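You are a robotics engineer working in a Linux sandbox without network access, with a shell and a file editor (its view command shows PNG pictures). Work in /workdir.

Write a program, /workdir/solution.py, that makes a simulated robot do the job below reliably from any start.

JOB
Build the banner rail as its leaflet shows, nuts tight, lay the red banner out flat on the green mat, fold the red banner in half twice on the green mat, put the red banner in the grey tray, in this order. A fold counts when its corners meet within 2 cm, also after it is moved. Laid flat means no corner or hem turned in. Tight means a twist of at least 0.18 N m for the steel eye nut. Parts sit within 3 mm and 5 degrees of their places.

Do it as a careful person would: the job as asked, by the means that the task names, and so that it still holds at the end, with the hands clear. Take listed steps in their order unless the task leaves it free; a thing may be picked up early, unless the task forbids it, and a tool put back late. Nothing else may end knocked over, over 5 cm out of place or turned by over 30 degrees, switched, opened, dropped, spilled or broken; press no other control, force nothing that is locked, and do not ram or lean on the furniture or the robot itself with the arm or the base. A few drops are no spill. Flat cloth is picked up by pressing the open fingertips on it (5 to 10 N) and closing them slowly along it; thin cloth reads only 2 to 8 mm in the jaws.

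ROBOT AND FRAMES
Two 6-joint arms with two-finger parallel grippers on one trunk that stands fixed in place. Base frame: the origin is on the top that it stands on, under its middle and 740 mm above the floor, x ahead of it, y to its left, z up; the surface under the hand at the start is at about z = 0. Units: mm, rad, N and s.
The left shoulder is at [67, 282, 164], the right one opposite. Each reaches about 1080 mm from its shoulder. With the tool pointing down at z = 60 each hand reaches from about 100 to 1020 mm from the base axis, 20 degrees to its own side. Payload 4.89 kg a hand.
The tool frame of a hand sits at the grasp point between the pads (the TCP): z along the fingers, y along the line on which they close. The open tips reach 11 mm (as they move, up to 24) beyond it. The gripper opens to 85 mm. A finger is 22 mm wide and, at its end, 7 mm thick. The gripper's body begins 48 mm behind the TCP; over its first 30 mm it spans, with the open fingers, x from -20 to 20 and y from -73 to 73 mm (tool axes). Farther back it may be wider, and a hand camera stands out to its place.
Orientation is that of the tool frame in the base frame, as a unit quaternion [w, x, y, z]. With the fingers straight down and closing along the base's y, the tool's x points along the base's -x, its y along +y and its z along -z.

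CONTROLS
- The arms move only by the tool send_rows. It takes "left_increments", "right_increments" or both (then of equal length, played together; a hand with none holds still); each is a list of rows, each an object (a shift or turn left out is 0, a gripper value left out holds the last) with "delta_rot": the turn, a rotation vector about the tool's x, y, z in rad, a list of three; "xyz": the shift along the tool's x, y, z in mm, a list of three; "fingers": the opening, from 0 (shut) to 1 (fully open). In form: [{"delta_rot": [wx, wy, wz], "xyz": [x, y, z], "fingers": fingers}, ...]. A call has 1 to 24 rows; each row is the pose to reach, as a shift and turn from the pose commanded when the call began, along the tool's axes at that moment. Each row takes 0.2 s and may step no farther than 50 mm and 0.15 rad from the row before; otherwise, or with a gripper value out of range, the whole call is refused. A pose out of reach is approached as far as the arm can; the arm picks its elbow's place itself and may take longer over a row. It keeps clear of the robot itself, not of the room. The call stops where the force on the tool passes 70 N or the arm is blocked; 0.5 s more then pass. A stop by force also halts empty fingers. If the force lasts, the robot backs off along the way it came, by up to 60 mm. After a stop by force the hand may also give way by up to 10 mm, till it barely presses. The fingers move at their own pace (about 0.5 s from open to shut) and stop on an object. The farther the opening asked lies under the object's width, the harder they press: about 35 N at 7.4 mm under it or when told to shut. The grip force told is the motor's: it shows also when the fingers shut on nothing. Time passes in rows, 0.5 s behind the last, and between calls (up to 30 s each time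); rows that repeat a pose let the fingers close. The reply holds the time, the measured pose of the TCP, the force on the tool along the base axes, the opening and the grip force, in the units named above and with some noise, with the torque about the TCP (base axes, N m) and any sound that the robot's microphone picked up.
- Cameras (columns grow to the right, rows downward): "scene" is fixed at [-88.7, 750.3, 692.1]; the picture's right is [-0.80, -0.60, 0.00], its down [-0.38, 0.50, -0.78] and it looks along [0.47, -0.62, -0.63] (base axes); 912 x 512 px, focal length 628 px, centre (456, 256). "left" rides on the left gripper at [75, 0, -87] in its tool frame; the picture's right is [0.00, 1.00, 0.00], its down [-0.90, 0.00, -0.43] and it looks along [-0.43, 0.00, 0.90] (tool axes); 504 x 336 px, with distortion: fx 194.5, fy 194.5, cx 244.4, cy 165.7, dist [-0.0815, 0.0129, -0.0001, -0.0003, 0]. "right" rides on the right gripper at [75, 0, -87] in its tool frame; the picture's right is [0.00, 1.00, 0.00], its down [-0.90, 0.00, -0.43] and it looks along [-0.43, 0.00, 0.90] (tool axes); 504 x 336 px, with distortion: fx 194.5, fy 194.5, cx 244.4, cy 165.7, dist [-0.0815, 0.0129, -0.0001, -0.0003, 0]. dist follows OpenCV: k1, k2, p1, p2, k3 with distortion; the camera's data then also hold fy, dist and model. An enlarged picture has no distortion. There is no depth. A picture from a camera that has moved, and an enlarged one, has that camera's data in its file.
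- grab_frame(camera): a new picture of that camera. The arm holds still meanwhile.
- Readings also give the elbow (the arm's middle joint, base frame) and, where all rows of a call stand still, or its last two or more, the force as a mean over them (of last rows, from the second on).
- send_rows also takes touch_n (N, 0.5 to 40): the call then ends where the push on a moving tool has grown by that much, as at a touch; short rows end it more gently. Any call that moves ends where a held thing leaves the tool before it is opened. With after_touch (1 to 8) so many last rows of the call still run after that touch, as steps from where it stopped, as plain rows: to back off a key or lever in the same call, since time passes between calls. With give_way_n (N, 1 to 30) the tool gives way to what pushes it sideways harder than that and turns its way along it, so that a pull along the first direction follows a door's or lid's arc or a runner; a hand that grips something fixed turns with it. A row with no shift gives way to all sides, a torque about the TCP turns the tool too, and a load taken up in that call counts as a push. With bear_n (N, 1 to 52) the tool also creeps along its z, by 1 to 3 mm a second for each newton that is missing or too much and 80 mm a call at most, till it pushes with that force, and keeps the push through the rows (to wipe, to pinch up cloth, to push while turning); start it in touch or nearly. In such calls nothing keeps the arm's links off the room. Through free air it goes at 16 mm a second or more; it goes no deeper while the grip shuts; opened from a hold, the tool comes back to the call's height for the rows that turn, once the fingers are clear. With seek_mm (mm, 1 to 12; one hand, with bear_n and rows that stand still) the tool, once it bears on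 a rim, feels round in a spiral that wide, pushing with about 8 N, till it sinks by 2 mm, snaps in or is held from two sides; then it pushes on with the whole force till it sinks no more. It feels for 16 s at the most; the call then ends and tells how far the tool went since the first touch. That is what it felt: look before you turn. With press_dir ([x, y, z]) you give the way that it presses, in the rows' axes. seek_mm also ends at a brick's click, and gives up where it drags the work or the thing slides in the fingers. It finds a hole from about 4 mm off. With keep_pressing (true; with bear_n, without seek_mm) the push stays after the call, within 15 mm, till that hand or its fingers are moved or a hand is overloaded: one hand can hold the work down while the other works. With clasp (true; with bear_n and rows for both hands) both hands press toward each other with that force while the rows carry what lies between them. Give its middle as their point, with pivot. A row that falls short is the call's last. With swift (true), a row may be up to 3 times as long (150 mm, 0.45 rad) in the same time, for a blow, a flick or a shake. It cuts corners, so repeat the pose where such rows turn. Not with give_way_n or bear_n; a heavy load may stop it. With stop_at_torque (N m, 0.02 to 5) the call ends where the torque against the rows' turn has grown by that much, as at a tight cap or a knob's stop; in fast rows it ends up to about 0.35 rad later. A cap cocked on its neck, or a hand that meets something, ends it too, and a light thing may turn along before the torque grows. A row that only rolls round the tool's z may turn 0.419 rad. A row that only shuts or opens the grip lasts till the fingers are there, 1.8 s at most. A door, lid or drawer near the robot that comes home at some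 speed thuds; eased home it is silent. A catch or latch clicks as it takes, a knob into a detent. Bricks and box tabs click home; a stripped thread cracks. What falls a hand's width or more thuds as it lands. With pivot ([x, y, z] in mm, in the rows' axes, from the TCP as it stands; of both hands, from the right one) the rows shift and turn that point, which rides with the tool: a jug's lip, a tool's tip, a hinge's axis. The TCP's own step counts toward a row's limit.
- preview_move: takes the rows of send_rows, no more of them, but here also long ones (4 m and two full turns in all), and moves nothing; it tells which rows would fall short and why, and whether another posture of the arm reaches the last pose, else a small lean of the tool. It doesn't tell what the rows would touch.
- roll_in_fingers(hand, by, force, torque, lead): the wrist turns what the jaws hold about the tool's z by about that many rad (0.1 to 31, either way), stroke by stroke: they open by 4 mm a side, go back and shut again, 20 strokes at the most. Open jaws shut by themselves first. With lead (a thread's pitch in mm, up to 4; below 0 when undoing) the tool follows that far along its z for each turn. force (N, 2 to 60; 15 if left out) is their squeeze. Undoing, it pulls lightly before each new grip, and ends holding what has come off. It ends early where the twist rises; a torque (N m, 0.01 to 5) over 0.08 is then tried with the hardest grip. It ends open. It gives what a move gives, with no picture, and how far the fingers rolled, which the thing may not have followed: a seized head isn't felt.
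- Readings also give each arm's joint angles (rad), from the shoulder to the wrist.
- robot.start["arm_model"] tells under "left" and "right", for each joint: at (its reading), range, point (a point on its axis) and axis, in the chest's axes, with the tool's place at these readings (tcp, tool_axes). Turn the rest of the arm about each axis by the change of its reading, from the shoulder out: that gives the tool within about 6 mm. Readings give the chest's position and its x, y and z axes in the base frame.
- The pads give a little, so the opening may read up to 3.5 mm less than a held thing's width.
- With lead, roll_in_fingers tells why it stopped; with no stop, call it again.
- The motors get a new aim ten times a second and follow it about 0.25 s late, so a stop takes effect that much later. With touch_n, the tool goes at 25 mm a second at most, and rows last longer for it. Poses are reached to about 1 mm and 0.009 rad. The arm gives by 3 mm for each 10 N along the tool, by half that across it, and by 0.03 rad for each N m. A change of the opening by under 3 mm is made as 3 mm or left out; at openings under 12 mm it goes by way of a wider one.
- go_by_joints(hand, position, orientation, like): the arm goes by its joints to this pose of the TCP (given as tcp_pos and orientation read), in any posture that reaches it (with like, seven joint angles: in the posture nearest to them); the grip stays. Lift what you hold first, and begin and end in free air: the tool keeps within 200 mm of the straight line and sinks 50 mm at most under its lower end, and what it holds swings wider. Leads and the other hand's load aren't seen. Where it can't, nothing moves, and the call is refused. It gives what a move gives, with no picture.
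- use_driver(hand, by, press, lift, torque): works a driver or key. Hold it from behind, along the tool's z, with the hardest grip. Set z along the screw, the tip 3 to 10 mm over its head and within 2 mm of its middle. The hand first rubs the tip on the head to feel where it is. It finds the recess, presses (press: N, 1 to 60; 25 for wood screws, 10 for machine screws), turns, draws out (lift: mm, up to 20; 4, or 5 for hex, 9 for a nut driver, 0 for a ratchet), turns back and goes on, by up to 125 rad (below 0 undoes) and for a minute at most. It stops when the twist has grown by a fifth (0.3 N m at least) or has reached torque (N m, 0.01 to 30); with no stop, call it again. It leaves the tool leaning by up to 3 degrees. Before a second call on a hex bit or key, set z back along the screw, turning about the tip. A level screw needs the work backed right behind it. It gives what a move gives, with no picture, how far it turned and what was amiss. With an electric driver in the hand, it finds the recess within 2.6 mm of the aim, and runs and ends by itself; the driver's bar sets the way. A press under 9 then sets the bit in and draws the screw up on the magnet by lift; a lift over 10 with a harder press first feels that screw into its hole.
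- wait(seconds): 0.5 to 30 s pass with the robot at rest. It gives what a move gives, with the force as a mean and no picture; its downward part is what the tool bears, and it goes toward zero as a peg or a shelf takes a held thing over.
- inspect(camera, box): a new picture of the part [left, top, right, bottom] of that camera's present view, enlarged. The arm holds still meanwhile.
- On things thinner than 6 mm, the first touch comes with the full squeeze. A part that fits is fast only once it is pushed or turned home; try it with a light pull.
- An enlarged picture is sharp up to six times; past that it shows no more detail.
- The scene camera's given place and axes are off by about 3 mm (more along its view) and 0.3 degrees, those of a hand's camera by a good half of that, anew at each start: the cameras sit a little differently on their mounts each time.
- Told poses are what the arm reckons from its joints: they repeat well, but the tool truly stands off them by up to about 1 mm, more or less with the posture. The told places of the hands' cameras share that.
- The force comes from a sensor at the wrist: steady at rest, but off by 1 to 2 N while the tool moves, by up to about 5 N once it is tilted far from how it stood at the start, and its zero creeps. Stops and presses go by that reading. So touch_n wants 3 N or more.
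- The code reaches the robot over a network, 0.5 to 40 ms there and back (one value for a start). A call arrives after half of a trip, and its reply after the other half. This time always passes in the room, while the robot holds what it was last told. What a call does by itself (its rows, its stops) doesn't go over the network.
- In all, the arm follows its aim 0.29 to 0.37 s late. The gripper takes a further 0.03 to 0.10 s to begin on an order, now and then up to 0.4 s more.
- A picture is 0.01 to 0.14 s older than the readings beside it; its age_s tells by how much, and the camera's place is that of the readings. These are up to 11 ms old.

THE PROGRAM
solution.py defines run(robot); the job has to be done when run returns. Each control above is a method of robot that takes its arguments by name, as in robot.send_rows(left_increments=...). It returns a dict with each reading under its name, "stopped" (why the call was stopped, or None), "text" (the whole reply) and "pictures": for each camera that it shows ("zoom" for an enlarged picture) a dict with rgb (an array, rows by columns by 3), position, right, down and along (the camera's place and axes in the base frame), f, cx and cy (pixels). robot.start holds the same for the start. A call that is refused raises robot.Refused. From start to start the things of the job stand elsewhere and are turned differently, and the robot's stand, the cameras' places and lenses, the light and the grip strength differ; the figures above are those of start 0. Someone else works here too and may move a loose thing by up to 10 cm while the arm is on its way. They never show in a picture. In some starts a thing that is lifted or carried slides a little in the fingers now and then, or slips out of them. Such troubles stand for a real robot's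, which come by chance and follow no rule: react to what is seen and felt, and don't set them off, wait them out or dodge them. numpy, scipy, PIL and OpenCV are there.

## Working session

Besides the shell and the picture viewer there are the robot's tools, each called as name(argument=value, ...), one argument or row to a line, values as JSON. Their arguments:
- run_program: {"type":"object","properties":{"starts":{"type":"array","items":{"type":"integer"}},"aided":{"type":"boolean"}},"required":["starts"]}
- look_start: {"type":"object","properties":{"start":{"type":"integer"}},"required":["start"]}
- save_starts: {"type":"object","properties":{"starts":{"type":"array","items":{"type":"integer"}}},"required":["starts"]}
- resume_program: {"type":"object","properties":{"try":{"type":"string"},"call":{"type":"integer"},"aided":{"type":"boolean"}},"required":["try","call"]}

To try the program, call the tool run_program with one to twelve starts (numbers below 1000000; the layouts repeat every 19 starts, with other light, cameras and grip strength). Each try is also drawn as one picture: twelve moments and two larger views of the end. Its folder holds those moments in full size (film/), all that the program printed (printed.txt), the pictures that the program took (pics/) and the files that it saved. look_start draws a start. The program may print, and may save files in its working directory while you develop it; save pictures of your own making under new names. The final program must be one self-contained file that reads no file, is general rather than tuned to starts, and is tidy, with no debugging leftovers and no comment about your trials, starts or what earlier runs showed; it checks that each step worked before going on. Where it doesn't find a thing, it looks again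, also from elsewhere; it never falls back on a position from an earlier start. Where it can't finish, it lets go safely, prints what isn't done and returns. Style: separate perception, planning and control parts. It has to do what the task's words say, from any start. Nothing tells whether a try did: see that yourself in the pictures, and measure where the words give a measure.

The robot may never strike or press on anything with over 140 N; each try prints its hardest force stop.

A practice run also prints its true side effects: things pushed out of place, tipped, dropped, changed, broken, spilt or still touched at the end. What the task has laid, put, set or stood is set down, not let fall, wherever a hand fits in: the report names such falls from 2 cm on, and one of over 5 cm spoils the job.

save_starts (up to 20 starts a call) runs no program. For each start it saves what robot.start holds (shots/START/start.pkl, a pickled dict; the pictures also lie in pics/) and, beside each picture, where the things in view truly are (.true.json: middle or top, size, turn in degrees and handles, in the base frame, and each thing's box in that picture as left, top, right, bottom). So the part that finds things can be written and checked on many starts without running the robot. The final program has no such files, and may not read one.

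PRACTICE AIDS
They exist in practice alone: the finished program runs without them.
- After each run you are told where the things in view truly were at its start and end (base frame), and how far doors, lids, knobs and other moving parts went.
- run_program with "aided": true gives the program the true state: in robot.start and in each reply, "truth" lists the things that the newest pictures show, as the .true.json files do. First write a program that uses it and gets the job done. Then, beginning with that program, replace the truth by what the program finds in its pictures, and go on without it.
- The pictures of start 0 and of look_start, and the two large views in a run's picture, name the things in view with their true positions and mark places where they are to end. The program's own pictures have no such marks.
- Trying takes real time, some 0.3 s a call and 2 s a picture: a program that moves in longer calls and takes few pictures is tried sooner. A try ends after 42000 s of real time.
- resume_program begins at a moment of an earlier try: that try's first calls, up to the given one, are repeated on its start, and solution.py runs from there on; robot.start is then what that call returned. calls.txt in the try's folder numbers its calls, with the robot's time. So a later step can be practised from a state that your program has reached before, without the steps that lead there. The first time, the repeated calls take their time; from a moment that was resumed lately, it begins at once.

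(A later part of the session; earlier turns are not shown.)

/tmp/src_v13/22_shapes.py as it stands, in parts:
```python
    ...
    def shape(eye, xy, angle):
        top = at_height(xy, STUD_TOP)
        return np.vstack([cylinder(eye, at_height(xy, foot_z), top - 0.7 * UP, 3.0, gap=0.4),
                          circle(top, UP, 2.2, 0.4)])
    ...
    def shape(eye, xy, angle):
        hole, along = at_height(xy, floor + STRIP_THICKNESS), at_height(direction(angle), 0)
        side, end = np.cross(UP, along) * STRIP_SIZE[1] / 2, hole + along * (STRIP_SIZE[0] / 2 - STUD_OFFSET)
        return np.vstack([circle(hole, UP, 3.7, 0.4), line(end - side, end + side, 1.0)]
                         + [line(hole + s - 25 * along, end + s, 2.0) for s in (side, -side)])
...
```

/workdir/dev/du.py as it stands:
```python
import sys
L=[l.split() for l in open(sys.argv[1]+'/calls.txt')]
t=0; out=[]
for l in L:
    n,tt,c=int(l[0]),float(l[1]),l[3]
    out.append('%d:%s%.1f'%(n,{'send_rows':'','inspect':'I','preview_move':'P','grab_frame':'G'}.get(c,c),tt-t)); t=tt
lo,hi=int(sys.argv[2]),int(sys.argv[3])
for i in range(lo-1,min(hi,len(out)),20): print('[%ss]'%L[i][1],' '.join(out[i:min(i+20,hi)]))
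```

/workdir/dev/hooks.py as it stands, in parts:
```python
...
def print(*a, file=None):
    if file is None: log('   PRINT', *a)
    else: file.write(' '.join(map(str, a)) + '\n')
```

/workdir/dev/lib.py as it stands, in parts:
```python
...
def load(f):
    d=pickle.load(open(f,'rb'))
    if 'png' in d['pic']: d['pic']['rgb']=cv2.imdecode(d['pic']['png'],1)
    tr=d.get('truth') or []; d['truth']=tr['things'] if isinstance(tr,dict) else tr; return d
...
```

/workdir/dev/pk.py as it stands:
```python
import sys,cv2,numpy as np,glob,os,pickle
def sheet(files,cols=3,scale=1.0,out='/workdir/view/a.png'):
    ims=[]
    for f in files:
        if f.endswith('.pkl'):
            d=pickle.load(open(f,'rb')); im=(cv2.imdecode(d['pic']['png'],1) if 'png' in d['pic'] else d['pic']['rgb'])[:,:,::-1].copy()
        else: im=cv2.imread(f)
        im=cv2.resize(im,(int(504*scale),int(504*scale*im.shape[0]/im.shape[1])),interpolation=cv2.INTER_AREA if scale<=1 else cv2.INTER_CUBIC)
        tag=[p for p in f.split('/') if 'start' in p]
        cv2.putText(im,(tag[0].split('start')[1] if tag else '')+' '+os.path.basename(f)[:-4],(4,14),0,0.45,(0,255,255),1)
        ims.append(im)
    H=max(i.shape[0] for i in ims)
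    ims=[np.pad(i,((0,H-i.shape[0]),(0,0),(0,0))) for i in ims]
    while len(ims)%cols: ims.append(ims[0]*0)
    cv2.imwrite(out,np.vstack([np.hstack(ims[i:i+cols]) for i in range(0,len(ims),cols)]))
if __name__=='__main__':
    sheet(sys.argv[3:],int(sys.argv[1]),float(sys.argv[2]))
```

```bash
cd /workdir && cat src/22_shapes.py src/52_eyes.py; sed -n 1,232p src/20_vision.py
```

```text
# ======================================================================================
# Perception: the parts of the rail kit
# ======================================================================================

MAT_SIZE, MAT_TOP = vec(560, 340), 3.0
LEAFLET_DEPTH, LEAFLET_SLOPE = 195.0, 1.38
RAIL_SIZE, RAIL_TOP = vec(300, 30), 24.5
STUD_OFFSET, STUD_TOP = 115.0, 51.0
STRIP_SIZE, STRIP_THICKNESS = vec(300, 28), 9.0
SPACER_RADIUS, SPACER_HEIGHT = 9.0, 10.0
NUT_RADIUS, NUT_BASE_HEIGHT = 11.0, 10.2
EYE_HEIGHT, EYE_RADIUS, EYE_WIRE = 24.4, 11.4, 2.9
NUT_DROOP = math.radians(17)


def stud(foot_z):
    def shape(eye, xy, angle):
        top = at_height(xy, STUD_TOP)
        return np.vstack([cylinder(eye, at_height(xy, foot_z), top - 0.7 * UP, 3.0, gap=0.4),
                          circle(top, UP, 2.2, 0.4)])
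    return shape


def strip_end(floor):
    """The end of the strip that angle points to, placed by its hole."""
    def shape(eye, xy, angle):
        hole, along = at_height(xy, floor + STRIP_THICKNESS), at_height(direction(angle), 0)
        side, end = np.cross(UP, along) * STRIP_SIZE[1] / 2, hole + along * (STRIP_SIZE[0] / 2 - STUD_OFFSET)
        return np.vstack([circle(hole, UP, 3.7, 0.4), line(end - side, end + side, 1.0)]
                         + [line(hole + s - 25 * along, end + s, 2.0) for s in (side, -side)])
    return shape


def strip_sides(floor):
    def shape(eye, xy, angle):
        middle, along = at_height(xy, floor + STRIP_THICKNESS), at_height(direction(angle), 0)
        side = np.cross(UP, along) * STRIP_SIZE[1] / 2
        return np.vstack([line(middle + s - 20 * along, middle + s + 20 * along) for s in (side, -side)])
    return shape


def part_frame(kind, xy, angle, floor):
    """Foot and axis of a spacer or nut, and a direction across it that lies in the plane of a nut's eye."""
    along = at_height(direction(angle), 0)
    if kind == "tipped spacer":
        return at_height(xy, floor + SPACER_RADIUS) - along * SPACER_HEIGHT / 2, along, UP
    if kind == "lying nut":
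        axis = along * math.cos(NUT_DROOP) - UP * math.sin(NUT_DROOP)
        height = NUT_RADIUS * math.cos(NUT_DROOP) + NUT_BASE_HEIGHT / 2 * math.sin(NUT_DROOP)
        return at_height(xy, floor + height) - 11 * along - axis * NUT_BASE_HEIGHT / 2, axis, np.cross(UP, along)
    return at_height(xy, floor), UP, along


def eye_wire(foot, axis, side):
    return arc(foot + EYE_HEIGHT * axis, axis * EYE_RADIUS, side * EYE_RADIUS, np.arange(0, 6.28, 0.1))


def nut_edges(eye, foot, axis, side):
    def in_base(points):
        height = (points - foot) @ axis
        return ((height > 0.2) & (height < NUT_BASE_HEIGHT - 0.2)
                & (np.linalg.norm(points - foot - height[..., None] * axis, axis=-1) < NUT_RADIUS - 0.2))

    def in_eye(points):
        offset = points - foot - EYE_HEIGHT * axis
        spread = np.hypot(offset @ axis, offset @ side) - EYE_RADIUS
        return np.hypot(spread, offset @ np.cross(axis, side)) < EYE_WIRE - 0.4

    wire = eye_wire(foot, axis, side)
    rim = np.cross(wire[:, 3:], eye - wire[:, :3])
    rim = np.pad(EYE_WIRE * rim / np.linalg.norm(rim, axis=1, keepdims=True), ((0, 0), (0, 3)))
    edges = np.vstack([cylinder(eye, foot, foot + NUT_BASE_HEIGHT * axis, NUT_RADIUS), wire + rim, wire - rim])
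    rays = edges[:, None, :3] + np.arange(0, 36, 3.0)[:, None] * unit(eye - foot)
    return edges[~(in_base(rays) | in_eye(rays)).any(1)]


def part_outline(kind, floor):
    def shape(eye, xy, angle):
        foot, axis, side = part_frame(kind, xy, angle, floor)
        if "nut" in kind:
            return nut_edges(eye, foot, axis, side)
        return cylinder(eye, foot, foot + SPACER_HEIGHT * axis, SPACER_RADIUS, 3.3, 0.7)
    return shape


def part_silhouette(plan, kind, xy, angle, floor):
    """The pixels of a top view that such a part would cover, but for a face that mirrors the ground."""
    foot, axis, side = part_frame(kind, xy, angle, floor)
    radius, height = (NUT_RADIUS, NUT_BASE_HEIGHT) if "nut" in kind else (SPACER_RADIUS, SPACER_HEIGHT)
    ends = [plan.cast(circle(end, axis, radius, 2.0)[:, :3]) for end in (foot, foot + height * axis)]
    image = np.zeros(plan.seen.shape, np.uint8)
    cv2.fillConvexPoly(image, cv2.convexHull(np.vstack(ends)), 1)
    if "nut" in kind:
        cv2.polylines(image, [plan.cast(eye_wire(foot, axis, side)[:, :3])], True, 1, int(2 * EYE_WIRE / plan.pitch) - 1)
    if kind == "lying nut" and (plan.view.eye - foot) @ axis < 0:
        cv2.fillConvexPoly(image, ends[0], 0)
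    return image.astype(np.float32)

# ======================================================================================
# Control: looking round
# ======================================================================================

class Eyes:
    """Takes pictures with the hand cameras."""

    def __init__(self, arms):
        self.arms = arms
        self.mount = {hand: np.zeros(6) for hand in HANDS}
        self.sample = {hand: (self.whole(hand), arms.position(hand), arms.axes(hand)) for hand in HANDS}

    def whole(self, hand):
        return View(self.arms.call("grab_frame", camera=hand)["pictures"][hand], self.mount[hand])

    def pixels_of(self, hand, points):
        """Where points lie in the hand camera's present view."""
        view, position, axes = self.sample[hand]
        return view.project((points - self.arms.position(hand)) @ self.arms.axes(hand) @ axes.T + position)

    def enlarge(self, hand, points):
        pixels = self.pixels_of(hand, np.array(points, float))
        size = np.array(self.sample[hand][0].rgb.shape[1::-1])
        low = np.clip(pixels.min(0), 0, size - 40)
        high = np.clip(pixels.max(0), low + 30, size)
        picture = self.arms.call("inspect", camera=hand, box=[*low.tolist(), *high.tolist()])["pictures"]["zoom"]
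        return View(picture, self.mount[hand])

    def area(self, hand, centre, half, z=0.0):
        return self.enlarge(hand, [at_height(centre + half * vec(i, j), z) for i in (-1, 1) for j in (-1, 1)])

    def spot(self, hand, point, radius):
        return self.enlarge(hand, circle(point, UP, radius, radius / 2)[:, :3])


PART_RADII = {"flat spacer": 9.0, "tipped spacer": 11.0, "lying nut": 20.0, "standing nut": 15.0}


class Scene:
    """What has been seen on the table; posts are the tops of mounted nuts, missed the grasps that failed."""

    def __init__(self):
        self.mat = self.rail = self.strip = self.leaflet = self.tray = self.overview = None
        self.parts, self.studs, self.posts, self.missed = [], [], [], []

    def floor_at(self, xy):
        return MAT_TOP if self.mat.outside(xy) < 0 else 0.0

    def covered(self):
        """The ground that the rail in its cradle and the loose strip take up."""
        boxes = [Box(self.rail.xy, self.rail.angle, RAIL_SIZE + (16, 16))] if self.rail else []
        return boxes + ([Box(self.strip.xy, self.strip.angle, STRIP_SIZE)] if self.strip else [])

    def hand_room(self, position, axes, opening):
        """How far a hand that stands on the table stays from the leaflet, the finished rail and the tray's rim."""
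        body, tips = (position + points @ axes.T for points in (HAND_CORNERS, fingertip_corners(opening + 16)))
        gaps = [leaflet_clearance(self.leaflet, position, axes), body[:, 2].min() - MAT_TOP]
        if self.rail:
            cradle = self.covered()[0]
            gaps += [np.maximum(cradle.outside(body), body[:, 2] - 85).min(), cradle.outside(tips).min()]
        if self.tray:
            gaps += [np.maximum(self.tray.outside(body), body[:, 2] - TRAY_RIM).min() - 4,
                     max(self.tray.outside(tips).min(), -self.tray.outside(tips).max() - 4)]
        return min(gaps)

    def ground_room(self, points):
        """How far points on the table lie from what stands round the mat."""
        boxes = self.covered() + [box for box in (self.leaflet, self.tray) if box]
        return np.min([box.outside(points) for box in boxes], 0)

    def rail_is_clear_of(self, part):
        return self.rail is None or self.rail.outside(part.xy) > 0

    def room_at(self, points, wanted):
        """How far the points are from all things but the wanted one."""
        gaps = [box.outside(points).min() for box in self.covered() if norm(box.xy - wanted.xy) > 10]
        gaps += [np.linalg.norm(points[:, :2] - part.xy, axis=1).min() - PART_RADII[part.kind]
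                 for part in self.parts if norm(part.xy - wanted.xy) > 15]
        return min(gaps, default=100.0)

    def forget(self, xy):
        self.parts = [part for part in self.parts if norm(part.xy - xy) > 22]

    def note(self, part):
        self.forget(part.xy)
        self.parts.append(part)

    def free_spot(self, size):
        """A bare box on the mat, as near to the rail as can be; its long side lies across the mat."""
        plan = Plan(self.overview, self.mat.xy, MAT_SIZE / 2, MAT_TOP, 3.0, self.mat.angle)
        taken = plan.xy[morph(plan.colours()[0] > 0.2, cv2.MORPH_OPEN, 1)]
        taken = np.vstack([taken.reshape(-1, 2)] + [part.xy for part in self.parts])
        spots = []
        for along in np.arange(-220, 221, 20):
            for side in (0, 40, -40, 80, -80) if size[0] < 150 else (0,):
                box = Box(self.mat.point(along, side), self.mat.angle - math.pi / 2, size)
                room = min([30.0, *box.outside(taken)])
                reach = min(reach_margin(hand, at_height(box.xy, 30), TOOL_DOWN) for hand in HANDS)
                spots.append((norm(box.xy - self.rail.xy) - 20 * room - 5 * min(reach, 40), box))
        return min(spots, key=lambda spot: spot[0])[1]

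# ======================================================================================
# Perception: cameras, top views and outline fitting
# ======================================================================================

FINGER_LINE = 0.13
TABLE_WARMTH, WARMTH_SPAN = 0.43, 0.48


def hue(rgb):
    """About 0 for grey and for the table, below -0.5 for the mat, above 0.3 for the banner."""
    logs = np.log(rgb.astype(np.float32) + 4)
    return logs[..., 0] + logs[..., 2] - 2 * logs[..., 1]


def warmth(rgb):
    logs = np.log(rgb.astype(np.float32) + 4)
    return logs[..., 0] - logs[..., 2]


def lightness(rgb):
    return np.log(rgb.astype(np.float32).mean(-1) + 4)


def disc(radius):
    size = 2 * max(1, int(round(radius))) + 1
    return cv2.getStructuringElement(cv2.MORPH_ELLIPSE, (size, size))


def morph(mask, operation, radius):
    return cv2.morphologyEx(mask.astype(np.uint8), operation, disc(radius)) > 0


def largest(mask):
    labels, count = ndimage.label(mask)
    return labels == 1 + np.bincount(labels.ravel(), minlength=2)[1:].argmax() if count else mask


def hull(mask):
    filled = np.zeros(mask.shape, np.uint8)
    if mask.any():
        cv2.fillConvexPoly(filled, cv2.convexHull(np.argwhere(mask)[:, ::-1].astype(np.int32)), 1)
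    return filled > 0


class View:
    """A picture with its camera; mount corrects the told camera pose (shift, turn; camera axes)."""

    def __init__(self, picture, mount=np.zeros(6)):
        self.picture = picture
        self.rgb = np.asarray(picture["rgb"])[:, :, :3]
        told = np.array([picture["right"], picture["down"], picture["along"]], float).T
        self.eye = np.array(picture["position"], float) + told @ mount[:3]
        self.axes = told @ turn(mount[3:])
        self.focal = vec(picture["f"], picture.get("fy", picture["f"]))
        self.centre = vec(picture["cx"], picture["cy"]) - 0.5
        self.radial = np.array(picture.get("dist", [0, 0]), float)[:2]
        self.tensors = {}

    def project(self, points):
        local = (np.asarray(points, float) - self.eye) @ self.axes
        xy = local[..., :2] / np.maximum(local[..., 2:], 1.0)
        r2 = np.minimum((xy ** 2).sum(-1, keepdims=True), 9.0)
        return xy * (1 + self.radial[0] * r2 + self.radial[1] * r2 ** 2) * self.focal + self.centre

    def scale(self, point):
        """Pixels to a millimetre at this point."""
        return self.focal[0] / max(1.0, (np.asarray(point, float) - self.eye) @ self.axes[:, 2])

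    def shows(self, pixels, past_fingers=False):
        """Which pixels lie in the picture, and as a rule above the hand's own fingers."""
        height, width = self.rgb.shape[:2]
        bottom = height - 1 if past_fingers else min(height - 1, self.centre[1] + FINGER_LINE * self.focal[1])
        return (pixels[..., 0] >= 1) & (pixels[..., 0] <= width - 2) & (pixels[..., 1] >= 1) & (pixels[..., 1] <= bottom - 1)

    def edge_strength(self, pixels, normals, blur):
        """How clearly (0 to 1) the picture has an edge across the normals at these pixels."""
        blur = round(blur, 1)
        if blur not in self.tensors:
            image = np.log(self.rgb.astype(np.float32) + 25.0)
            gx, gy = (ndimage.gaussian_filter(image, (blur, blur, 0), order=order) * (2.5 * blur)
                      for order in ((0, 1, 0), (1, 0, 0)))
            self.tensors[blur] = [(a * b).mean(2) for a, b in ((gx, gx), (gx, gy), (gy, gy))]
        where = [pixels[..., 1], pixels[..., 0]]
        xx, xy, yy = (ndimage.map_coordinates(t, where, order=1) for t in self.tensors[blur])
        nx, ny = normals[..., 0], normals[..., 1]
        over = np.maximum(xx * nx * nx + 2 * xy * nx * ny + yy * ny * ny, 0)
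        strength = np.maximum(np.sqrt(over) - np.sqrt(np.maximum(xx + yy - over, 0)), 0)
        return strength / (strength + 0.15)


class Plan:
    """A picture laid out on a level plane; columns run along angle, rows across it."""

    def __init__(self, view, centre, half, z, pitch, angle=0.0):
        self.view, self.z, self.pitch = view, z, pitch
        self.basis = np.array([direction(angle), across(direction(angle))])
        count = np.round(np.ones(2) * half / pitch).astype(int)
        self.origin = np.asarray(centre[:2], float) - (count * pitch) @ self.basis
        self.xy = self.point(np.stack(np.meshgrid(*(np.arange(2 * n + 1) for n in count)), -1))
        pixels = view.project(np.dstack([self.xy, np.full(self.xy.shape[:2], z)])).astype(np.float32)
        shrink = pitch * view.scale(at_height(centre, z))
        source = cv2.GaussianBlur(view.rgb, (0, 0), 0.4 * shrink) if shrink > 1.5 else view.rgb
        self.rgb = cv2.remap(source, pixels[..., 0], pixels[..., 1], cv2.INTER_LINEAR,
                             borderMode=cv2.BORDER_REPLICATE)
        self.seen = view.shows(pixels)

    def colours(self):
        """Hue, greyness (0 on the table, 1 on grey things) and lightness over that of the table."""
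        rgb = cv2.GaussianBlur(self.rgb, (0, 0), 0.7)
        hues, warm, light = hue(rgb), warmth(rgb), lightness(rgb)
        table = self.seen & (np.abs(hues) < 0.2) & (np.abs(warm - TABLE_WARMTH) < 0.2)
        if table.sum() < 200:
            return hues, (TABLE_WARMTH - warm) / WARMTH_SPAN, light - np.median(light)
        return (hues - np.median(hues[table]), (np.median(warm[table]) - warm) / WARMTH_SPAN,
                light - np.median(light[table]))

    def point(self, pixels):
        return self.origin + (np.asarray(pixels, float) * self.pitch) @ self.basis

    def pixel(self, points):
        return (np.asarray(points, float)[..., :2] - self.origin) @ self.basis.T / self.pitch

    def cast(self, points):
        """The pixels at which points above or below the plane appear."""
        rays = np.asarray(points, float) - self.view.eye
        ground = self.view.eye + rays * (self.z - self.view.eye[2]) / rays[..., 2:]
        return np.round(self.pixel(ground)).astype(np.int32)


def arc(centre, u, v, angles):
    """Points and tangents of a circle spanned by the radii u and v."""
    c, s = np.cos(angles)[:, None], np.sin(angles)[:, None]
    return np.hstack([centre + c * u + s * v, (c * v - s * u) / norm(u)])


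def line(a, b, gap=1.0):
    shares = np.linspace(0.05, 0.95, max(2, int(norm(b - a) / gap)))[:, None]
    return np.hstack([a + shares * (b - a), np.tile(unit(b - a), (len(shares), 1))])


def circle(centre, axis, radius, gap=1.0):
    u = unit(np.cross(axis, vec(0.3, 0.9, 0.1))) * radius
    return arc(centre, u, np.cross(axis, u), np.linspace(0, 2 * math.pi, int(6.3 * radius / gap), endpoint=False))


def cylinder(eye, foot, top, radius, bore=0.0, gap=1.0):
    """The visible edges of a cylinder, as points with tangents."""
    near, far = (top, foot) if (eye - top) @ (top - foot) > (eye - foot) @ (foot - top) else (foot, top)
    axis = unit(near - far)
    side = unit(np.cross(axis, eye - near)) * radius
    front = np.cross(side, axis)
    half = np.linspace(-1.5, 1.5, int(3 * radius / gap))
    slant = norm(np.cross(axis, unit(eye - near)))
    edges = [circle(near, axis, radius, gap), arc(far, front, side, half)]
    edges += [line(far + s, near + s, gap / max(slant, 0.05)) for s in (side, -side)]
    if bore and slant < 0.97:
        edges.append(circle(near, axis, bore, gap))
    return np.vstack(edges)


def outline_score(view, edges, blur, shifts=np.zeros((1, 2))):
    """The mean edge strength along the edges, for each level shift of them."""
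    middle = edges[:, :3].mean(0)
    pixels = view.project(edges[:, :3])
    run = view.project(edges[:, :3] + 0.2 * edges[:, 3:]) - pixels
    normals = run[:, ::-1] * (1, -1) / np.maximum(np.linalg.norm(run, axis=1, keepdims=True), 1e-6)
    moves = view.project(middle + np.pad(shifts, ((0, 0), (0, 1)))) - view.project(middle)
    blur = max(0.9, blur * view.scale(middle))
    return view.edge_strength(pixels + moves[:, None], normals, blur).mean(1)


class Sighting:
    """Where a thing was seen: its place on the table, its heading and how well the outline fitted."""

    def __init__(self, xy, angle, score=1.0, kind="", floor=0.0):
        self.xy, self.angle, self.score, self.kind, self.floor = np.asarray(xy, float), angle, score, kind, floor


def fit_outline(view, shape, xy, reach, angles=(0.0,), blur=0.8):
    """Searches round xy, and over the angles, for the pose at which shape(eye, xy, angle) fits best."""
    ticks = np.arange(-reach, reach + 0.01, 1.3 * blur)
    shifts = np.stack(np.meshgrid(ticks, ticks), -1).reshape(-1, 2)
    leads = []
    for angle in angles:
        scores = outline_score(view, shape(view.eye, xy, angle)[::2], blur, shifts)
        leads.append((scores.max(), *(xy + shifts[scores.argmax()]), angle))
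    free = 3 if len(angles) > 1 else 2
    best = None
    for lead in sorted(leads, reverse=True)[:3]:
        pose = np.array(lead[1:])
        for width in (blur, 0.25):
            def misfit(change):
                x, y, angle = pose + np.pad(change, (0, 3 - free))
                return -outline_score(view, shape(view.eye, vec(x, y), angle), width)[0]
            steps = np.vstack([np.zeros(free), np.diag(vec(1, 1, 0.07)[:free] * width)])
            found = optimize.minimize(misfit, steps[0], method="Nelder-Mead",
                                      options={"initial_simplex": steps, "xatol": 0.02, "fatol": 1e-3, "maxfev": 70})
            pose[:free] += found.x
        if best is None or -found.fun > best.score:
            best = Sighting(pose[:2], pose[2], -found.fun)
    return best


def peak(scores):
    """The column and row of the highest score, to a fraction of a pixel."""
    row, column = np.unravel_index(scores[1:-1, 1:-1].argmax(), np.array(scores.shape) - 2)
    place = []
    for first, (a, b, c) in ((column, scores[row + 1, column:column + 3]), (row, scores[row:row + 3, column + 1])):
        place.append(first + 1 + np.clip((a - c) / (2 * min(a - 2 * b + c, -1e-9)), -1, 1))
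    return np.array(place)


def calibrate_mount(pictures, spot):
    """The camera mount error that makes pictures of one patterned spot agree, and their disagreement."""
    def pattern(view, half):
        grey = np.log(Plan(view, spot, half, spot[2], 0.2).rgb.astype(np.float32).sum(2) + 30)
        return cv2.GaussianBlur(grey, (0, 0), 1.5) - cv2.GaussianBlur(grey, (0, 0), 6)

    def misfit(values):
        mount, point = values[:6], at_height(values[6:], spot[2])
        views = [View(picture, mount) for picture in pictures]
        errors = [(view.project(point) - pixel) / view.scale(point) / 0.15 for view, pixel in zip(views, pixels)]
        return np.r_[np.ravel(errors), mount[:3] / 2.0, mount[3:] / 0.003]

    told = [View(picture) for picture in pictures]
    template, pixels = pattern(told[0], 15), []
    for view in told:
        shift = peak(cv2.matchTemplate(pattern(view, 24), template, cv2.TM_CCOEFF_NORMED)) * 0.2 - 9
        pixels.append(view.project(spot + at_height(shift, 0)))
    found = optimize.least_squares(misfit, np.r_[np.zeros(6), spot[:2]], x_scale=[1, 1, 1, 0.003, 0.003, 0.003, 1, 1])
    return found.x[:6], 0.15 * np.abs(found.fun[:-6]).max()
```

```bash
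cd /workdir && P=runs/091_start2024/pics; python dev/pk.py 5 0.5 $P/060_zoom.png $P/062_zoom.png $P/066_zoom.png $P/074_zoom.png $P/078_zoom.png $P/080_zoom.png $P/091_zoom.png $P/105_zoom.png $P/119_zoom.png $P/123_zoom.png $P/137_zoom.png; for n in 060 074 080 119 137; do cat $P/${n}_zoom.json; echo; done
```

```text
{"position": [200.0, 234.7, 203.7], "right": [-0.0059, 1.0, -0.0041], "down": [0.9035, 0.0071, 0.4284], "along": [0.4284, -0.0012, -0.9036], "f": 940.8, "cx": 247.3, "cy": 286.8, "age_s": 0.047}
{"position": [200.0, 236.7, 203.7], "right": [-0.0004, 1.0, -0.0059], "down": [0.9032, 0.0029, 0.4294], "along": [0.4294, -0.0052, -0.9031], "f": 943.4, "cx": 250.9, "cy": 288.6, "age_s": 0.039}
{"position": [200.9, 236.1, 203.5], "right": [-0.0002, 1.0, -0.002], "down": [0.9047, 0.0009, 0.4259], "along": [0.4259, -0.0018, -0.9047], "f": 938.1, "cx": 252.6, "cy": 287.4, "age_s": 0.04}
{"position": [195.7, 234.8, 204.7], "right": [-0.0041, 1.0, -0.0008], "down": [0.9053, 0.004, 0.4248], "along": [0.4248, 0.0011, -0.9053], "f": 948.7, "cx": 252.9, "cy": 282.8, "age_s": 0.022}
{"position": [201.2, 235.4, 204.7], "right": [-0.0001, 1.0, -0.0018], "down": [0.9051, 0.0008, 0.4251], "along": [0.4251, -0.0016, -0.9051], "f": 944.7, "cx": 253.3, "cy": 289.0, "age_s": 0.052}
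```

View /workdir/view/a.png

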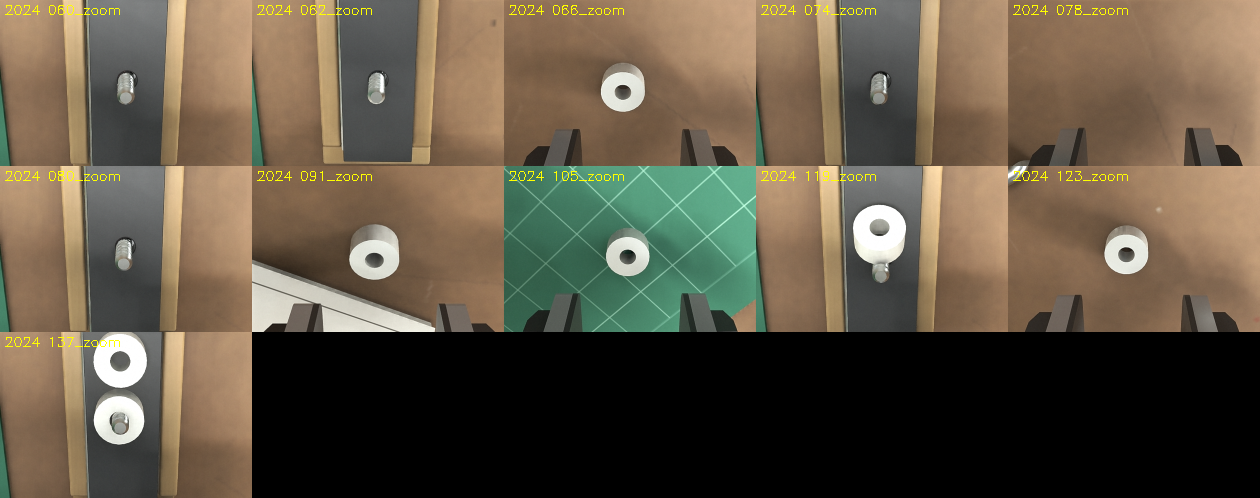

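```bash
cd /workdir && cat > dev/studpics.py <<'E'
import sys,glob,json,os,numpy as np
sys.path.insert(0,'/workdir/dev')
from pk import sheet
run=sys.argv[1]; lo,hi=int(sys.argv[2]),int(sys.argv[3])
fs=[]
for f in sorted(glob.glob(run+'/pics/*_zoom.json')):
    n=int(os.path.basename(f).split('_')[0])
    d=json.load(open(f))
    if lo<=n<=hi and d['f']>560 and d['position'][2]<260:
        fs.append(f[:-4]+'png'); print(n,d['position'],d['f'],end=' | ')
sheet(fs,6,0.45)
E
python dev/studpics.py runs/091_start2025 38 330; echo; python dev/du.py runs/091_start2025 40 200
```

```text
38 [201.0, 234.3, 203.2] 938.1 | 41 [432.5, 240.6, 202.9] 931.7 | 43 [401.5, 330.7, 171.0] 691.4 | 45 [171.7, 312.9, 171.1] 692.8 | 48 [267.4, 316.5, 167.1] 838.1 | 63 [200.3, 235.9, 202.9] 935.6 | 66 [430.2, 236.9, 202.6] 935.6 | 69 [336.3, 345.9, 168.1] 860.5 | 84 [199.7, 236.4, 204.3] 938.1 | 88 [293.7, 420.7, 168.9] 851.8 | 103 [430.0, 236.6, 204.6] 942.0 | 106 [237.4, 414.2, 169.3] 906.6 | 129 [296.0, 123.6, 186.9] 907.9 | 215 [429.1, 237.0, 202.9] 936.9 | 218 [471.6, 305.2, 159.1] 1031.3 | 230 [279.0, 124.5, 170.9] 925.3 | 251 [295.5, 123.5, 187.1] 909.1 | 306 [426.9, 236.3, 203.4] 935.6 | 309 [294.8, 123.3, 185.6] 909.1 | 
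[40.4s] 40:P0.2 41:1.4 42:I0.0 43:0.9 44:2.0 45:1.0 46:1.0 47:1.3 48:1.6 49:2.1 50:17.1 51:1.4 52:1.0 53:1.2 54:I0.0 55:2.3 56:I0.0 57:P0.2 58:2.6 59:I0.0
[79.2s] 60:1.7 61:2.0 62:1.0 63:0.9 64:1.9 65:1.6 66:1.1 67:4.4 68:1.0 69:1.1 70:1.9 71:I0.0 72:P0.1 73:3.2 74:I0.0 75:1.7 76:2.0 77:1.0 78:1.0 79:3.1
[109.8s] 80:1.6 81:1.1 82:4.9 83:1.0 84:1.0 85:1.0 86:I0.0 87:P0.1 88:2.4 89:I0.0 90:1.8 91:2.0 92:1.0 93:1.0 94:3.2 95:4.0 96:1.2 97:0.9 98:1.0 99:1.0
[139.8s] 100:1.4 101:2.0 102:1.5 103:1.0 104:0.9 105:5.1 106:P0.0 107:1.9 108:I0.0 109:1.8 110:2.0 111:1.0 112:1.0 113:3.2 114:0.7 115:1.4 116:1.0 117:1.0 118:1.0 119:1.0
[168.3s] 120:1.0 121:1.1 122:0.9 123:1.1 124:1.0 125:1.1 126:0.9 127:1.1 128:0.9 129:1.1 130:1.0 131:1.1 132:0.9 133:1.1 134:1.0 135:1.0 136:1.0 137:1.0 138:1.0 139:1.1
[188.6s] 140:0.9 141:1.1 142:1.1 143:1.1 144:0.9 145:1.1 146:1.0 147:1.0 148:1.0 149:1.0 150:1.0 151:1.1 152:0.9 153:1.2 154:1.0 155:3.4 156:3.2 157:2.5 158:3.2 159:2.4
[221.0s] 160:3.2 161:2.6 162:3.2 163:2.4 164:3.1 165:2.5 166:3.1 167:2.5 168:3.1 169:3.1 170:3.4 171:2.6 172:3.6 173:2.4 174:3.6 175:2.6 176:3.2 177:2.2 178:1.0 179:1.9
[274.1s] 180:1.0 181:0.9 182:2.2 183:I0.0 184:P0.2 185:3.2 186:I0.0 187:1.6 188:2.9 189:1.0 190:0.9 191:2.6 192:1.6 193:1.0 194:1.0 195:P0.0 196:1.2 197:I0.0 198:1.7 199:2.0
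[299.1s] 200:1.0
```

View /workdir/view/a.png

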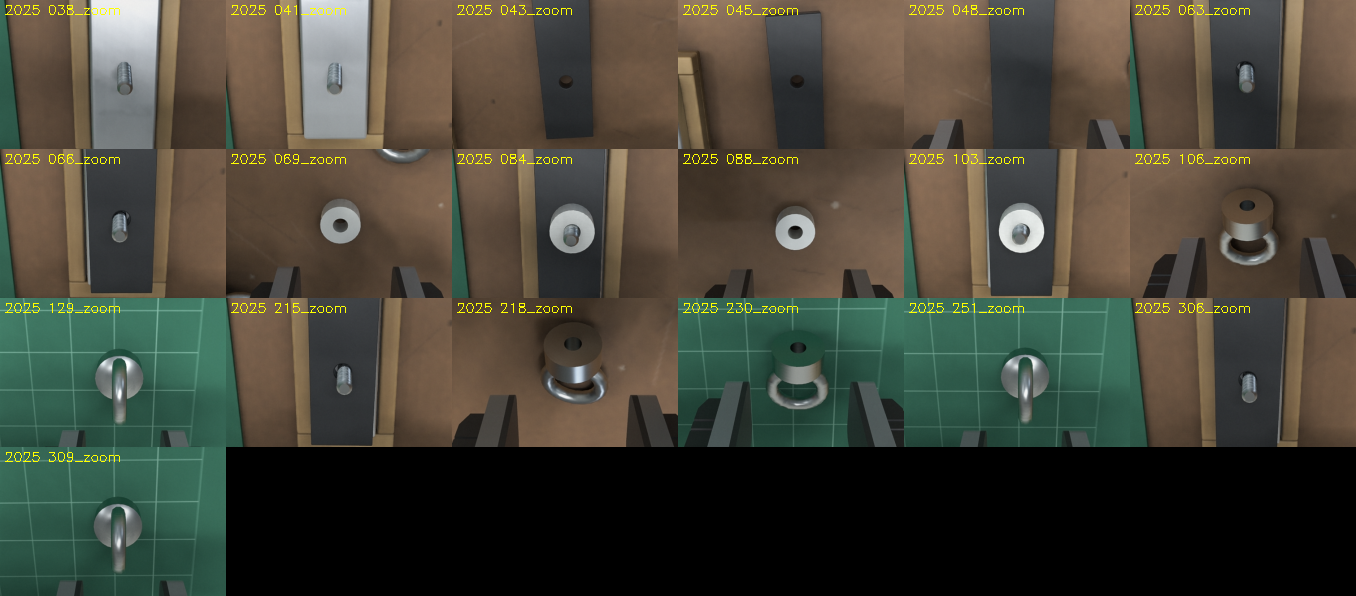

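```bash
cd /workdir && P=runs/091_start2025/pics; python dev/pk.py 3 0.9 $P/084_zoom.png $P/103_zoom.png $P/215_zoom.png; cp view/a.png view/b.png; ls runs/091_start2025/film; python dev/studpics.py runs/091_start2026 38 500; cp view/a.png view/c.png
```

```text
00_0s.png
01_37s.png
02_87s.png
03_137s.png
04_192s.png
05_270s.png
06_376s.png
07_518s.png
08_675s.png
09_831s.png
10_973s.png
11_1133s.png
38 [198.7, 184.1, 203.2] 942.0 | 41 [429.2, 183.9, 202.9] 936.9 | 43 [420.6, 267.0, 171.6] 697.8 | 45 [190.6, 271.8, 171.5] 697.8 | 49 [287.2, 271.9, 167.7] 856.1 | 64 [199.3, 184.9, 204.5] 944.7 | 67 [430.4, 183.9, 204.8] 944.7 | 70 [398.9, 309.1, 168.9] 856.1 | 79 [198.3, 186.0, 204.4] 946.0 | 82 [435.5, 297.3, 167.6] 855.0 | 85 [199.0, 186.2, 203.2] 940.8 | 95 [372.9, 262.7, 168.0] 839.1 | 110 [194.2, 185.1, 203.7] 940.8 | 136 [276.0, 362.9, 151.5] 947.4 | 149 [314.8, 19.0, 171.3] 841.2 | 162 [428.8, 185.6, 202.6] 940.8 | 165 [31.7, 115.6, 165.8] 784.5 | 187 [295.8, 68.3, 184.5] 903.1 | 204 [296.3, 69.1, 186.5] 909.1 | 223 [295.1, 292.3, 167.6] 911.6 | 244 [295.9, 69.1, 186.3] 909.1 | 261 [296.3, 69.2, 186.8] 910.3 | 277 [295.9, 70.2, 186.5] 914.1 | 293 [295.5, 69.5, 186.1] 912.8 | 309 [296.2, 68.5, 186.4] 911.6 | 325 [296.2, 69.0, 186.1] 909.1 | 357 [348.6, 149.5, 182.6] 900.7 | 372 [348.0, 150.5, 183.3] 901.9 | 389 [348.4, 150.1, 183.0] 901.9 | 
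```

View /workdir/view/b.png

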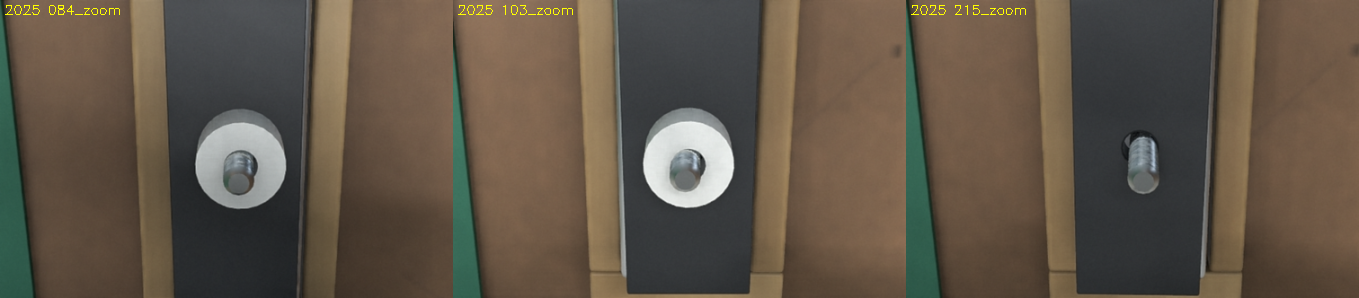

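View /workdir/view/c.png

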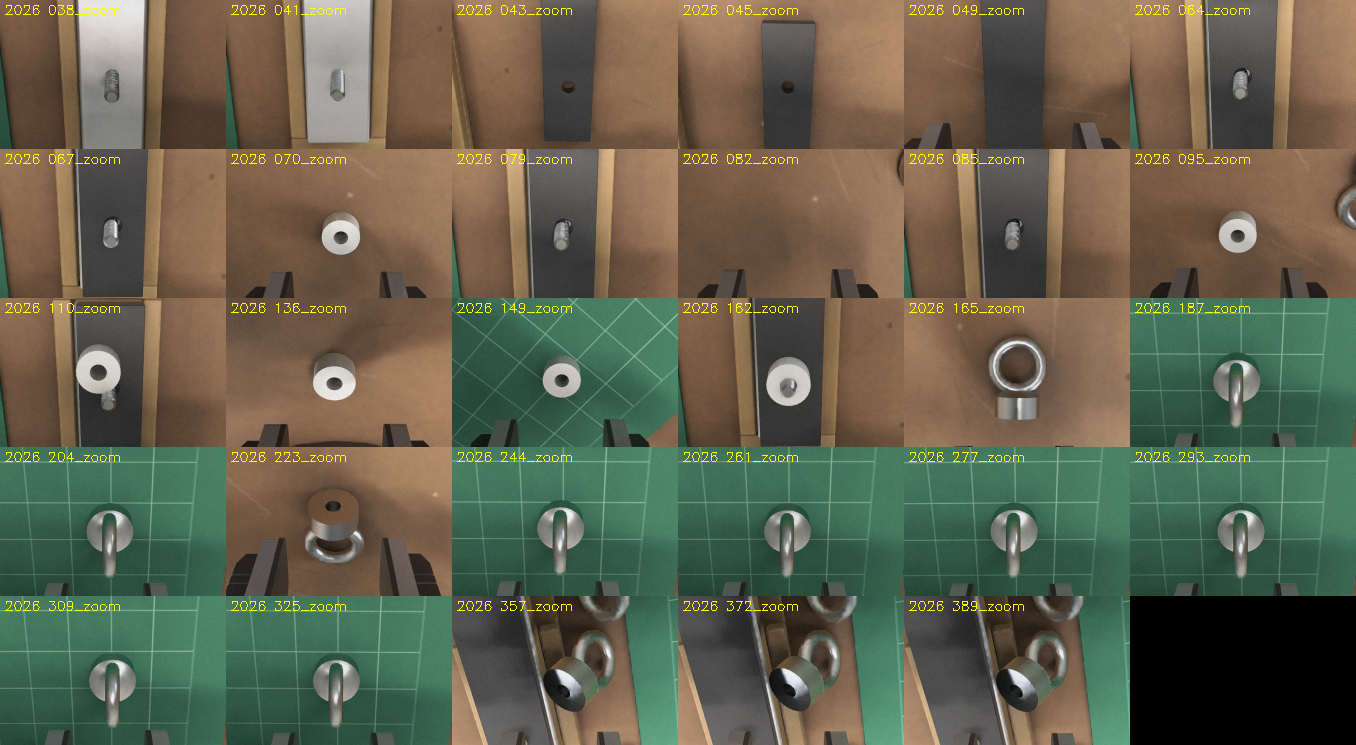

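View /workdir/runs/091_start2025/film.png

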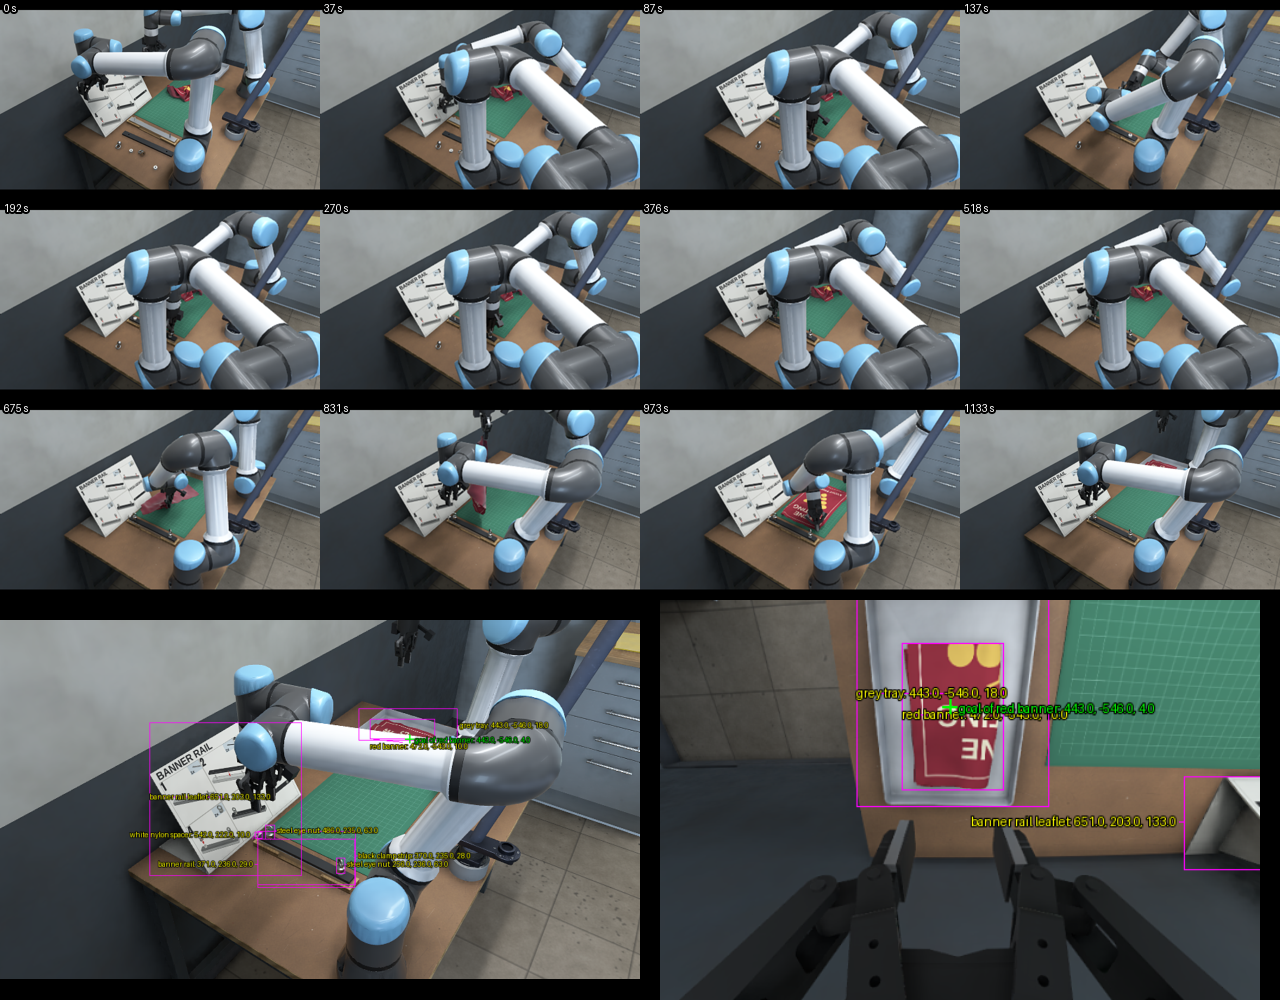

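```bash
cd /workdir && python - <<'E'
import cv2,numpy as np,glob
ims=[]
for f in sorted(glob.glob('runs/091_start2025/film/*.png'))[2:8]:
    im=cv2.imread(f); H,W=im.shape[:2]
    c=im[int(.48*H):int(.88*H),int(.25*W):int(.62*W)]
    c=cv2.resize(c,(600,364),interpolation=cv2.INTER_CUBIC)
    cv2.putText(c,f.split('/')[-1],(4,14),0,0.5,(0,255,255),1); ims.append(c)
cv2.imwrite('view/a.png',np.vstack([np.hstack(ims[i:i+2]) for i in (0,2,4)]))
print(H,W)
E
python dev/du.py runs/091_start2025 78 186; cat src/50_arms.py
```

```text
400 640
[105.1s] 78:1.0 79:3.1 80:1.6 81:1.1 82:4.9 83:1.0 84:1.0 85:1.0 86:I0.0 87:P0.1 88:2.4 89:I0.0 90:1.8 91:2.0 92:1.0 93:1.0 94:3.2 95:4.0 96:1.2 97:0.9
[137.4s] 98:1.0 99:1.0 100:1.4 101:2.0 102:1.5 103:1.0 104:0.9 105:5.1 106:P0.0 107:1.9 108:I0.0 109:1.8 110:2.0 111:1.0 112:1.0 113:3.2 114:0.7 115:1.4 116:1.0 117:1.0
[166.3s] 118:1.0 119:1.0 120:1.0 121:1.1 122:0.9 123:1.1 124:1.0 125:1.1 126:0.9 127:1.1 128:0.9 129:1.1 130:1.0 131:1.1 132:0.9 133:1.1 134:1.0 135:1.0 136:1.0 137:1.0
[186.6s] 138:1.0 139:1.1 140:0.9 141:1.1 142:1.1 143:1.1 144:0.9 145:1.1 146:1.0 147:1.0 148:1.0 149:1.0 150:1.0 151:1.1 152:0.9 153:1.2 154:1.0 155:3.4 156:3.2 157:2.5
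[215.4s] 158:3.2 159:2.4 160:3.2 161:2.6 162:3.2 163:2.4 164:3.1 165:2.5 166:3.1 167:2.5 168:3.1 169:3.1 170:3.4 171:2.6 172:3.6 173:2.4 174:3.6 175:2.6 176:3.2 177:2.2
[271.2s] 178:1.0 179:1.9 180:1.0 181:0.9 182:2.2 183:I0.0 184:P0.2 185:3.2 186:I0.0

# ======================================================================================
# Control: the two arms
# ======================================================================================

class Arms:
    """Moves the hands to poses in the base frame and keeps the newest readings."""

    ROWS = 24
    GIVE = 0.4  # mm for each newton along the tool

    def __init__(self, robot):
        self.robot = robot
        self.state = robot.start
        self.leaflet = None
        self.aim = {hand: (self.position(hand), self.axes(hand)) for hand in HANDS}

    def call(self, control, **arguments):
        try:
            reply = getattr(self.robot, control)(**arguments)
        except self.robot.Refused as refusal:
            raise Mishap(f"the robot refused {control}: {refusal}") from refusal
        if "left_tcp_pos" in reply:
            self.state = reply
        return reply

    def position(self, hand):
        return np.array(self.state[hand + "_tcp_pos"], float)

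    def axes(self, hand):
        w, x, y, z = self.state[hand + "_orientation"]
        return Rotation.from_quat([x, y, z, w]).as_matrix()

    def width(self, hand):
        return float(self.state[hand + "_width"])

    def force(self, hand):
        return np.array(self.state.get(hand + "_mean force", self.state[hand + "_ft_force"]), float)

    def twist(self, hand):
        return float(self.state[hand + "_ft_torque"][2])

    def joints(self, hand):
        return np.array(self.state[hand + "_joint angles"], float)

    def rows(self, hand, poses):
        """The rows for poses (position, axes, opening or None), counted from the commanded pose."""
        p0, r0 = self.aim[hand]
        return [{"xyz": (r0.T @ (p - p0)).tolist(), "delta_rot": rotvec_of(r0.T @ r).tolist(),
                 **({} if opening is None else {"fingers": float(np.clip(opening / 85.0, 0, 1))})}
                for p, r, opening in poses]

    def note_aim(self, hand, asked, stopped, pressing):
        """Keeps track of the commanded pose, which stops and presses move away from the pose asked."""
        (p, r), force = (self.position(hand), self.axes(hand)), self.force(hand)
        if stopped or norm(p - asked[0]) > 2.5 + self.GIVE * norm(force) + 100 * pressing:
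            asked = (p, r)
        if pressing:
            self.aim[hand] = (asked[0] + r[:, 2] * ((p - self.GIVE * force - asked[0]) @ r[:, 2]), asked[1])
        else:
            trust = 0.25 * (norm(force) < 2.5)
            self.aim[hand] = (asked[0] + trust * (p - asked[0]), asked[1] @ turn(trust * rotvec_of(asked[1].T @ r)))

    def play(self, tracks, **options):
        """Runs equally long lists of (position, axes, opening or None), one pose a row."""
        for first in range(0, len(next(iter(tracks.values()))), self.ROWS):
            parts = {hand: poses[first:first + self.ROWS] for hand, poses in tracks.items()}
            reply = self.call("send_rows", **{hand + "_increments": self.rows(hand, poses)
                                              for hand, poses in parts.items()}, **options)
            for hand, poses in parts.items():
                self.note_aim(hand, poses[-1], reply["stopped"], "bear_n" in options)
            if reply["stopped"] or any(norm(self.aim[hand][0] - poses[-1][0]) > 2 for hand, poses in parts.items()):
                break
        return reply

    def follow(self, stages, step=48.0, swing=0.145, **options):
        """Passes through stages, each {hand: (position, axes, opening)}; None keeps a value."""
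        hands = [hand for hand in HANDS if any(hand in stage for stage in stages)]
        now = dict(self.aim)
        tracks = {hand: [] for hand in hands}
        for stage in stages:
            legs = {}
            for hand in hands:
                p0, r0 = now[hand]
                p, r, opening = (tuple(stage.get(hand, ())) + (None,) * 3)[:3]
                now[hand] = (p0 if p is None else np.asarray(p, float), r0 if r is None else r)
                legs[hand] = (p0, r0, now[hand][0] - p0, rotvec_of(r0.T @ now[hand][1]), opening)
            pace = stage.get("step", step)
            count = max([stage.get("rows", 1)] + [
                math.ceil(max(norm(leg[2]) / pace, norm(leg[3]) / swing) - 1e-6) for leg in legs.values()])
            for hand, (p0, r0, shift, rotation, opening) in legs.items():
                tracks[hand] += [(p0 + shift * k / count, r0 @ turn(rotation * k / count), opening)
                                 for k in range(1, count + 1)]
        if max([step] + [stage.get("step", 0) for stage in stages]) > 50 or swing > 0.15:
            options["swift"] = True
        return self.play(tracks, **options)

    def move(self, hand, position=None, axes=None, opening=None, **options):
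        return self.follow([{hand: (position, axes, opening)}], **options)

    def shift(self, hand, offset, opening=None, **options):
        return self.move(hand, self.aim[hand][0] + offset, None, opening, **options)

    def move_and_weigh(self, hand, position, step):
        """Moves a hand and lets it rest; returns the downward pull on it."""
        self.follow([{hand: (position,)}, {"rows": 4}], step=step)
        return -self.force(hand)[2]

    def roll(self, hand, angle, pace, **options):
        """Turns a hand about its own axis, by pace a row."""
        (p, r), count = self.aim[hand], max(2, math.ceil(abs(angle) / pace))
        return self.play({hand: [(p, r @ turn(UP * angle * k / count), None) for k in range(1, count + 1)]}, **options)

    def route(self, hand, goal, clearance):
        return plan_route(hand, self.aim[hand], goal, clearance, self.leaflet)

    def travel(self, goals, clearance=140.0, step=90.0, swing=0.3, opening=None):
        """Takes hands to {hand: (position, axes)} in arcs, no lower than clearance on the way."""
        routes = {hand: self.route(hand, goal, clearance) for hand, goal in goals.items()}
        costs = {hand: np.cumsum([0.0] + [
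            max(norm(b[0] - a[0]) / step, norm(rotvec_of(a[1].T @ b[1])) / swing, 1e-4)
            for a, b in zip(route, route[1:])]) for hand, route in routes.items()}
        count = math.ceil(max(cost[-1] for cost in costs.values()) + 0.8)
        shares = np.cumsum([0.6] + [1.0] * (count - 2) + [0.6])[:count]
        tracks = {}
        for hand, route in routes.items():
            marks = np.interp(shares / shares[-1] * costs[hand][-1], costs[hand], np.arange(len(route)))
            tracks[hand] = []
            for mark in marks:
                k = min(int(mark), len(route) - 2)
                (p0, r0), (p1, r1), part = route[k], route[k + 1], mark - k
                tracks[hand].append((p0 + (p1 - p0) * part, r0 @ turn(rotvec_of(r0.T @ r1) * part), opening))
        stopped = self.play(tracks, **({"swift": True} if step > 48 or swing > 0.145 else {}))["stopped"]
        if stopped:
            raise Mishap(f"a move was cut short: {stopped}")
        if 6 < max(norm(self.position(hand) - goal[0]) for hand, goal in goals.items()) < 40:
            self.follow([goals])
        for hand, goal in goals.items():
            self.expect_at(hand, goal[0])

    def expect_at(self, hand, position, tolerance=10.0):
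        if norm(self.position(hand) - position) > tolerance:
            raise Mishap(f"the {hand} hand did not get where it was sent")

    def edge_aside(self, hand):
        """Shifts a hand that is up against the robot itself, the first way that is free; tells whether one was."""
        position, axes = self.aim[hand]
        outward = at_height(unit((position - WRIST_TO_TCP * axes[:, 2])[:2] - ARM_BASE[hand]), 0)
        for way in (outward, vec(1, 0, 0), vec(0, SIDE[hand], 0), -outward, vec(0, -SIDE[hand], 0)):
            if self.can_follow(hand, [(position + 25 * way, axes)]):
                self.shift(hand, 25 * way)
                return True
        return False

    def can_follow(self, hand, poses):
        rows = self.rows(hand, [(p, r, None) for p, r in poses])
        return self.call("preview_move", **{hand + "_increments": rows})["text"].startswith("every row")
```

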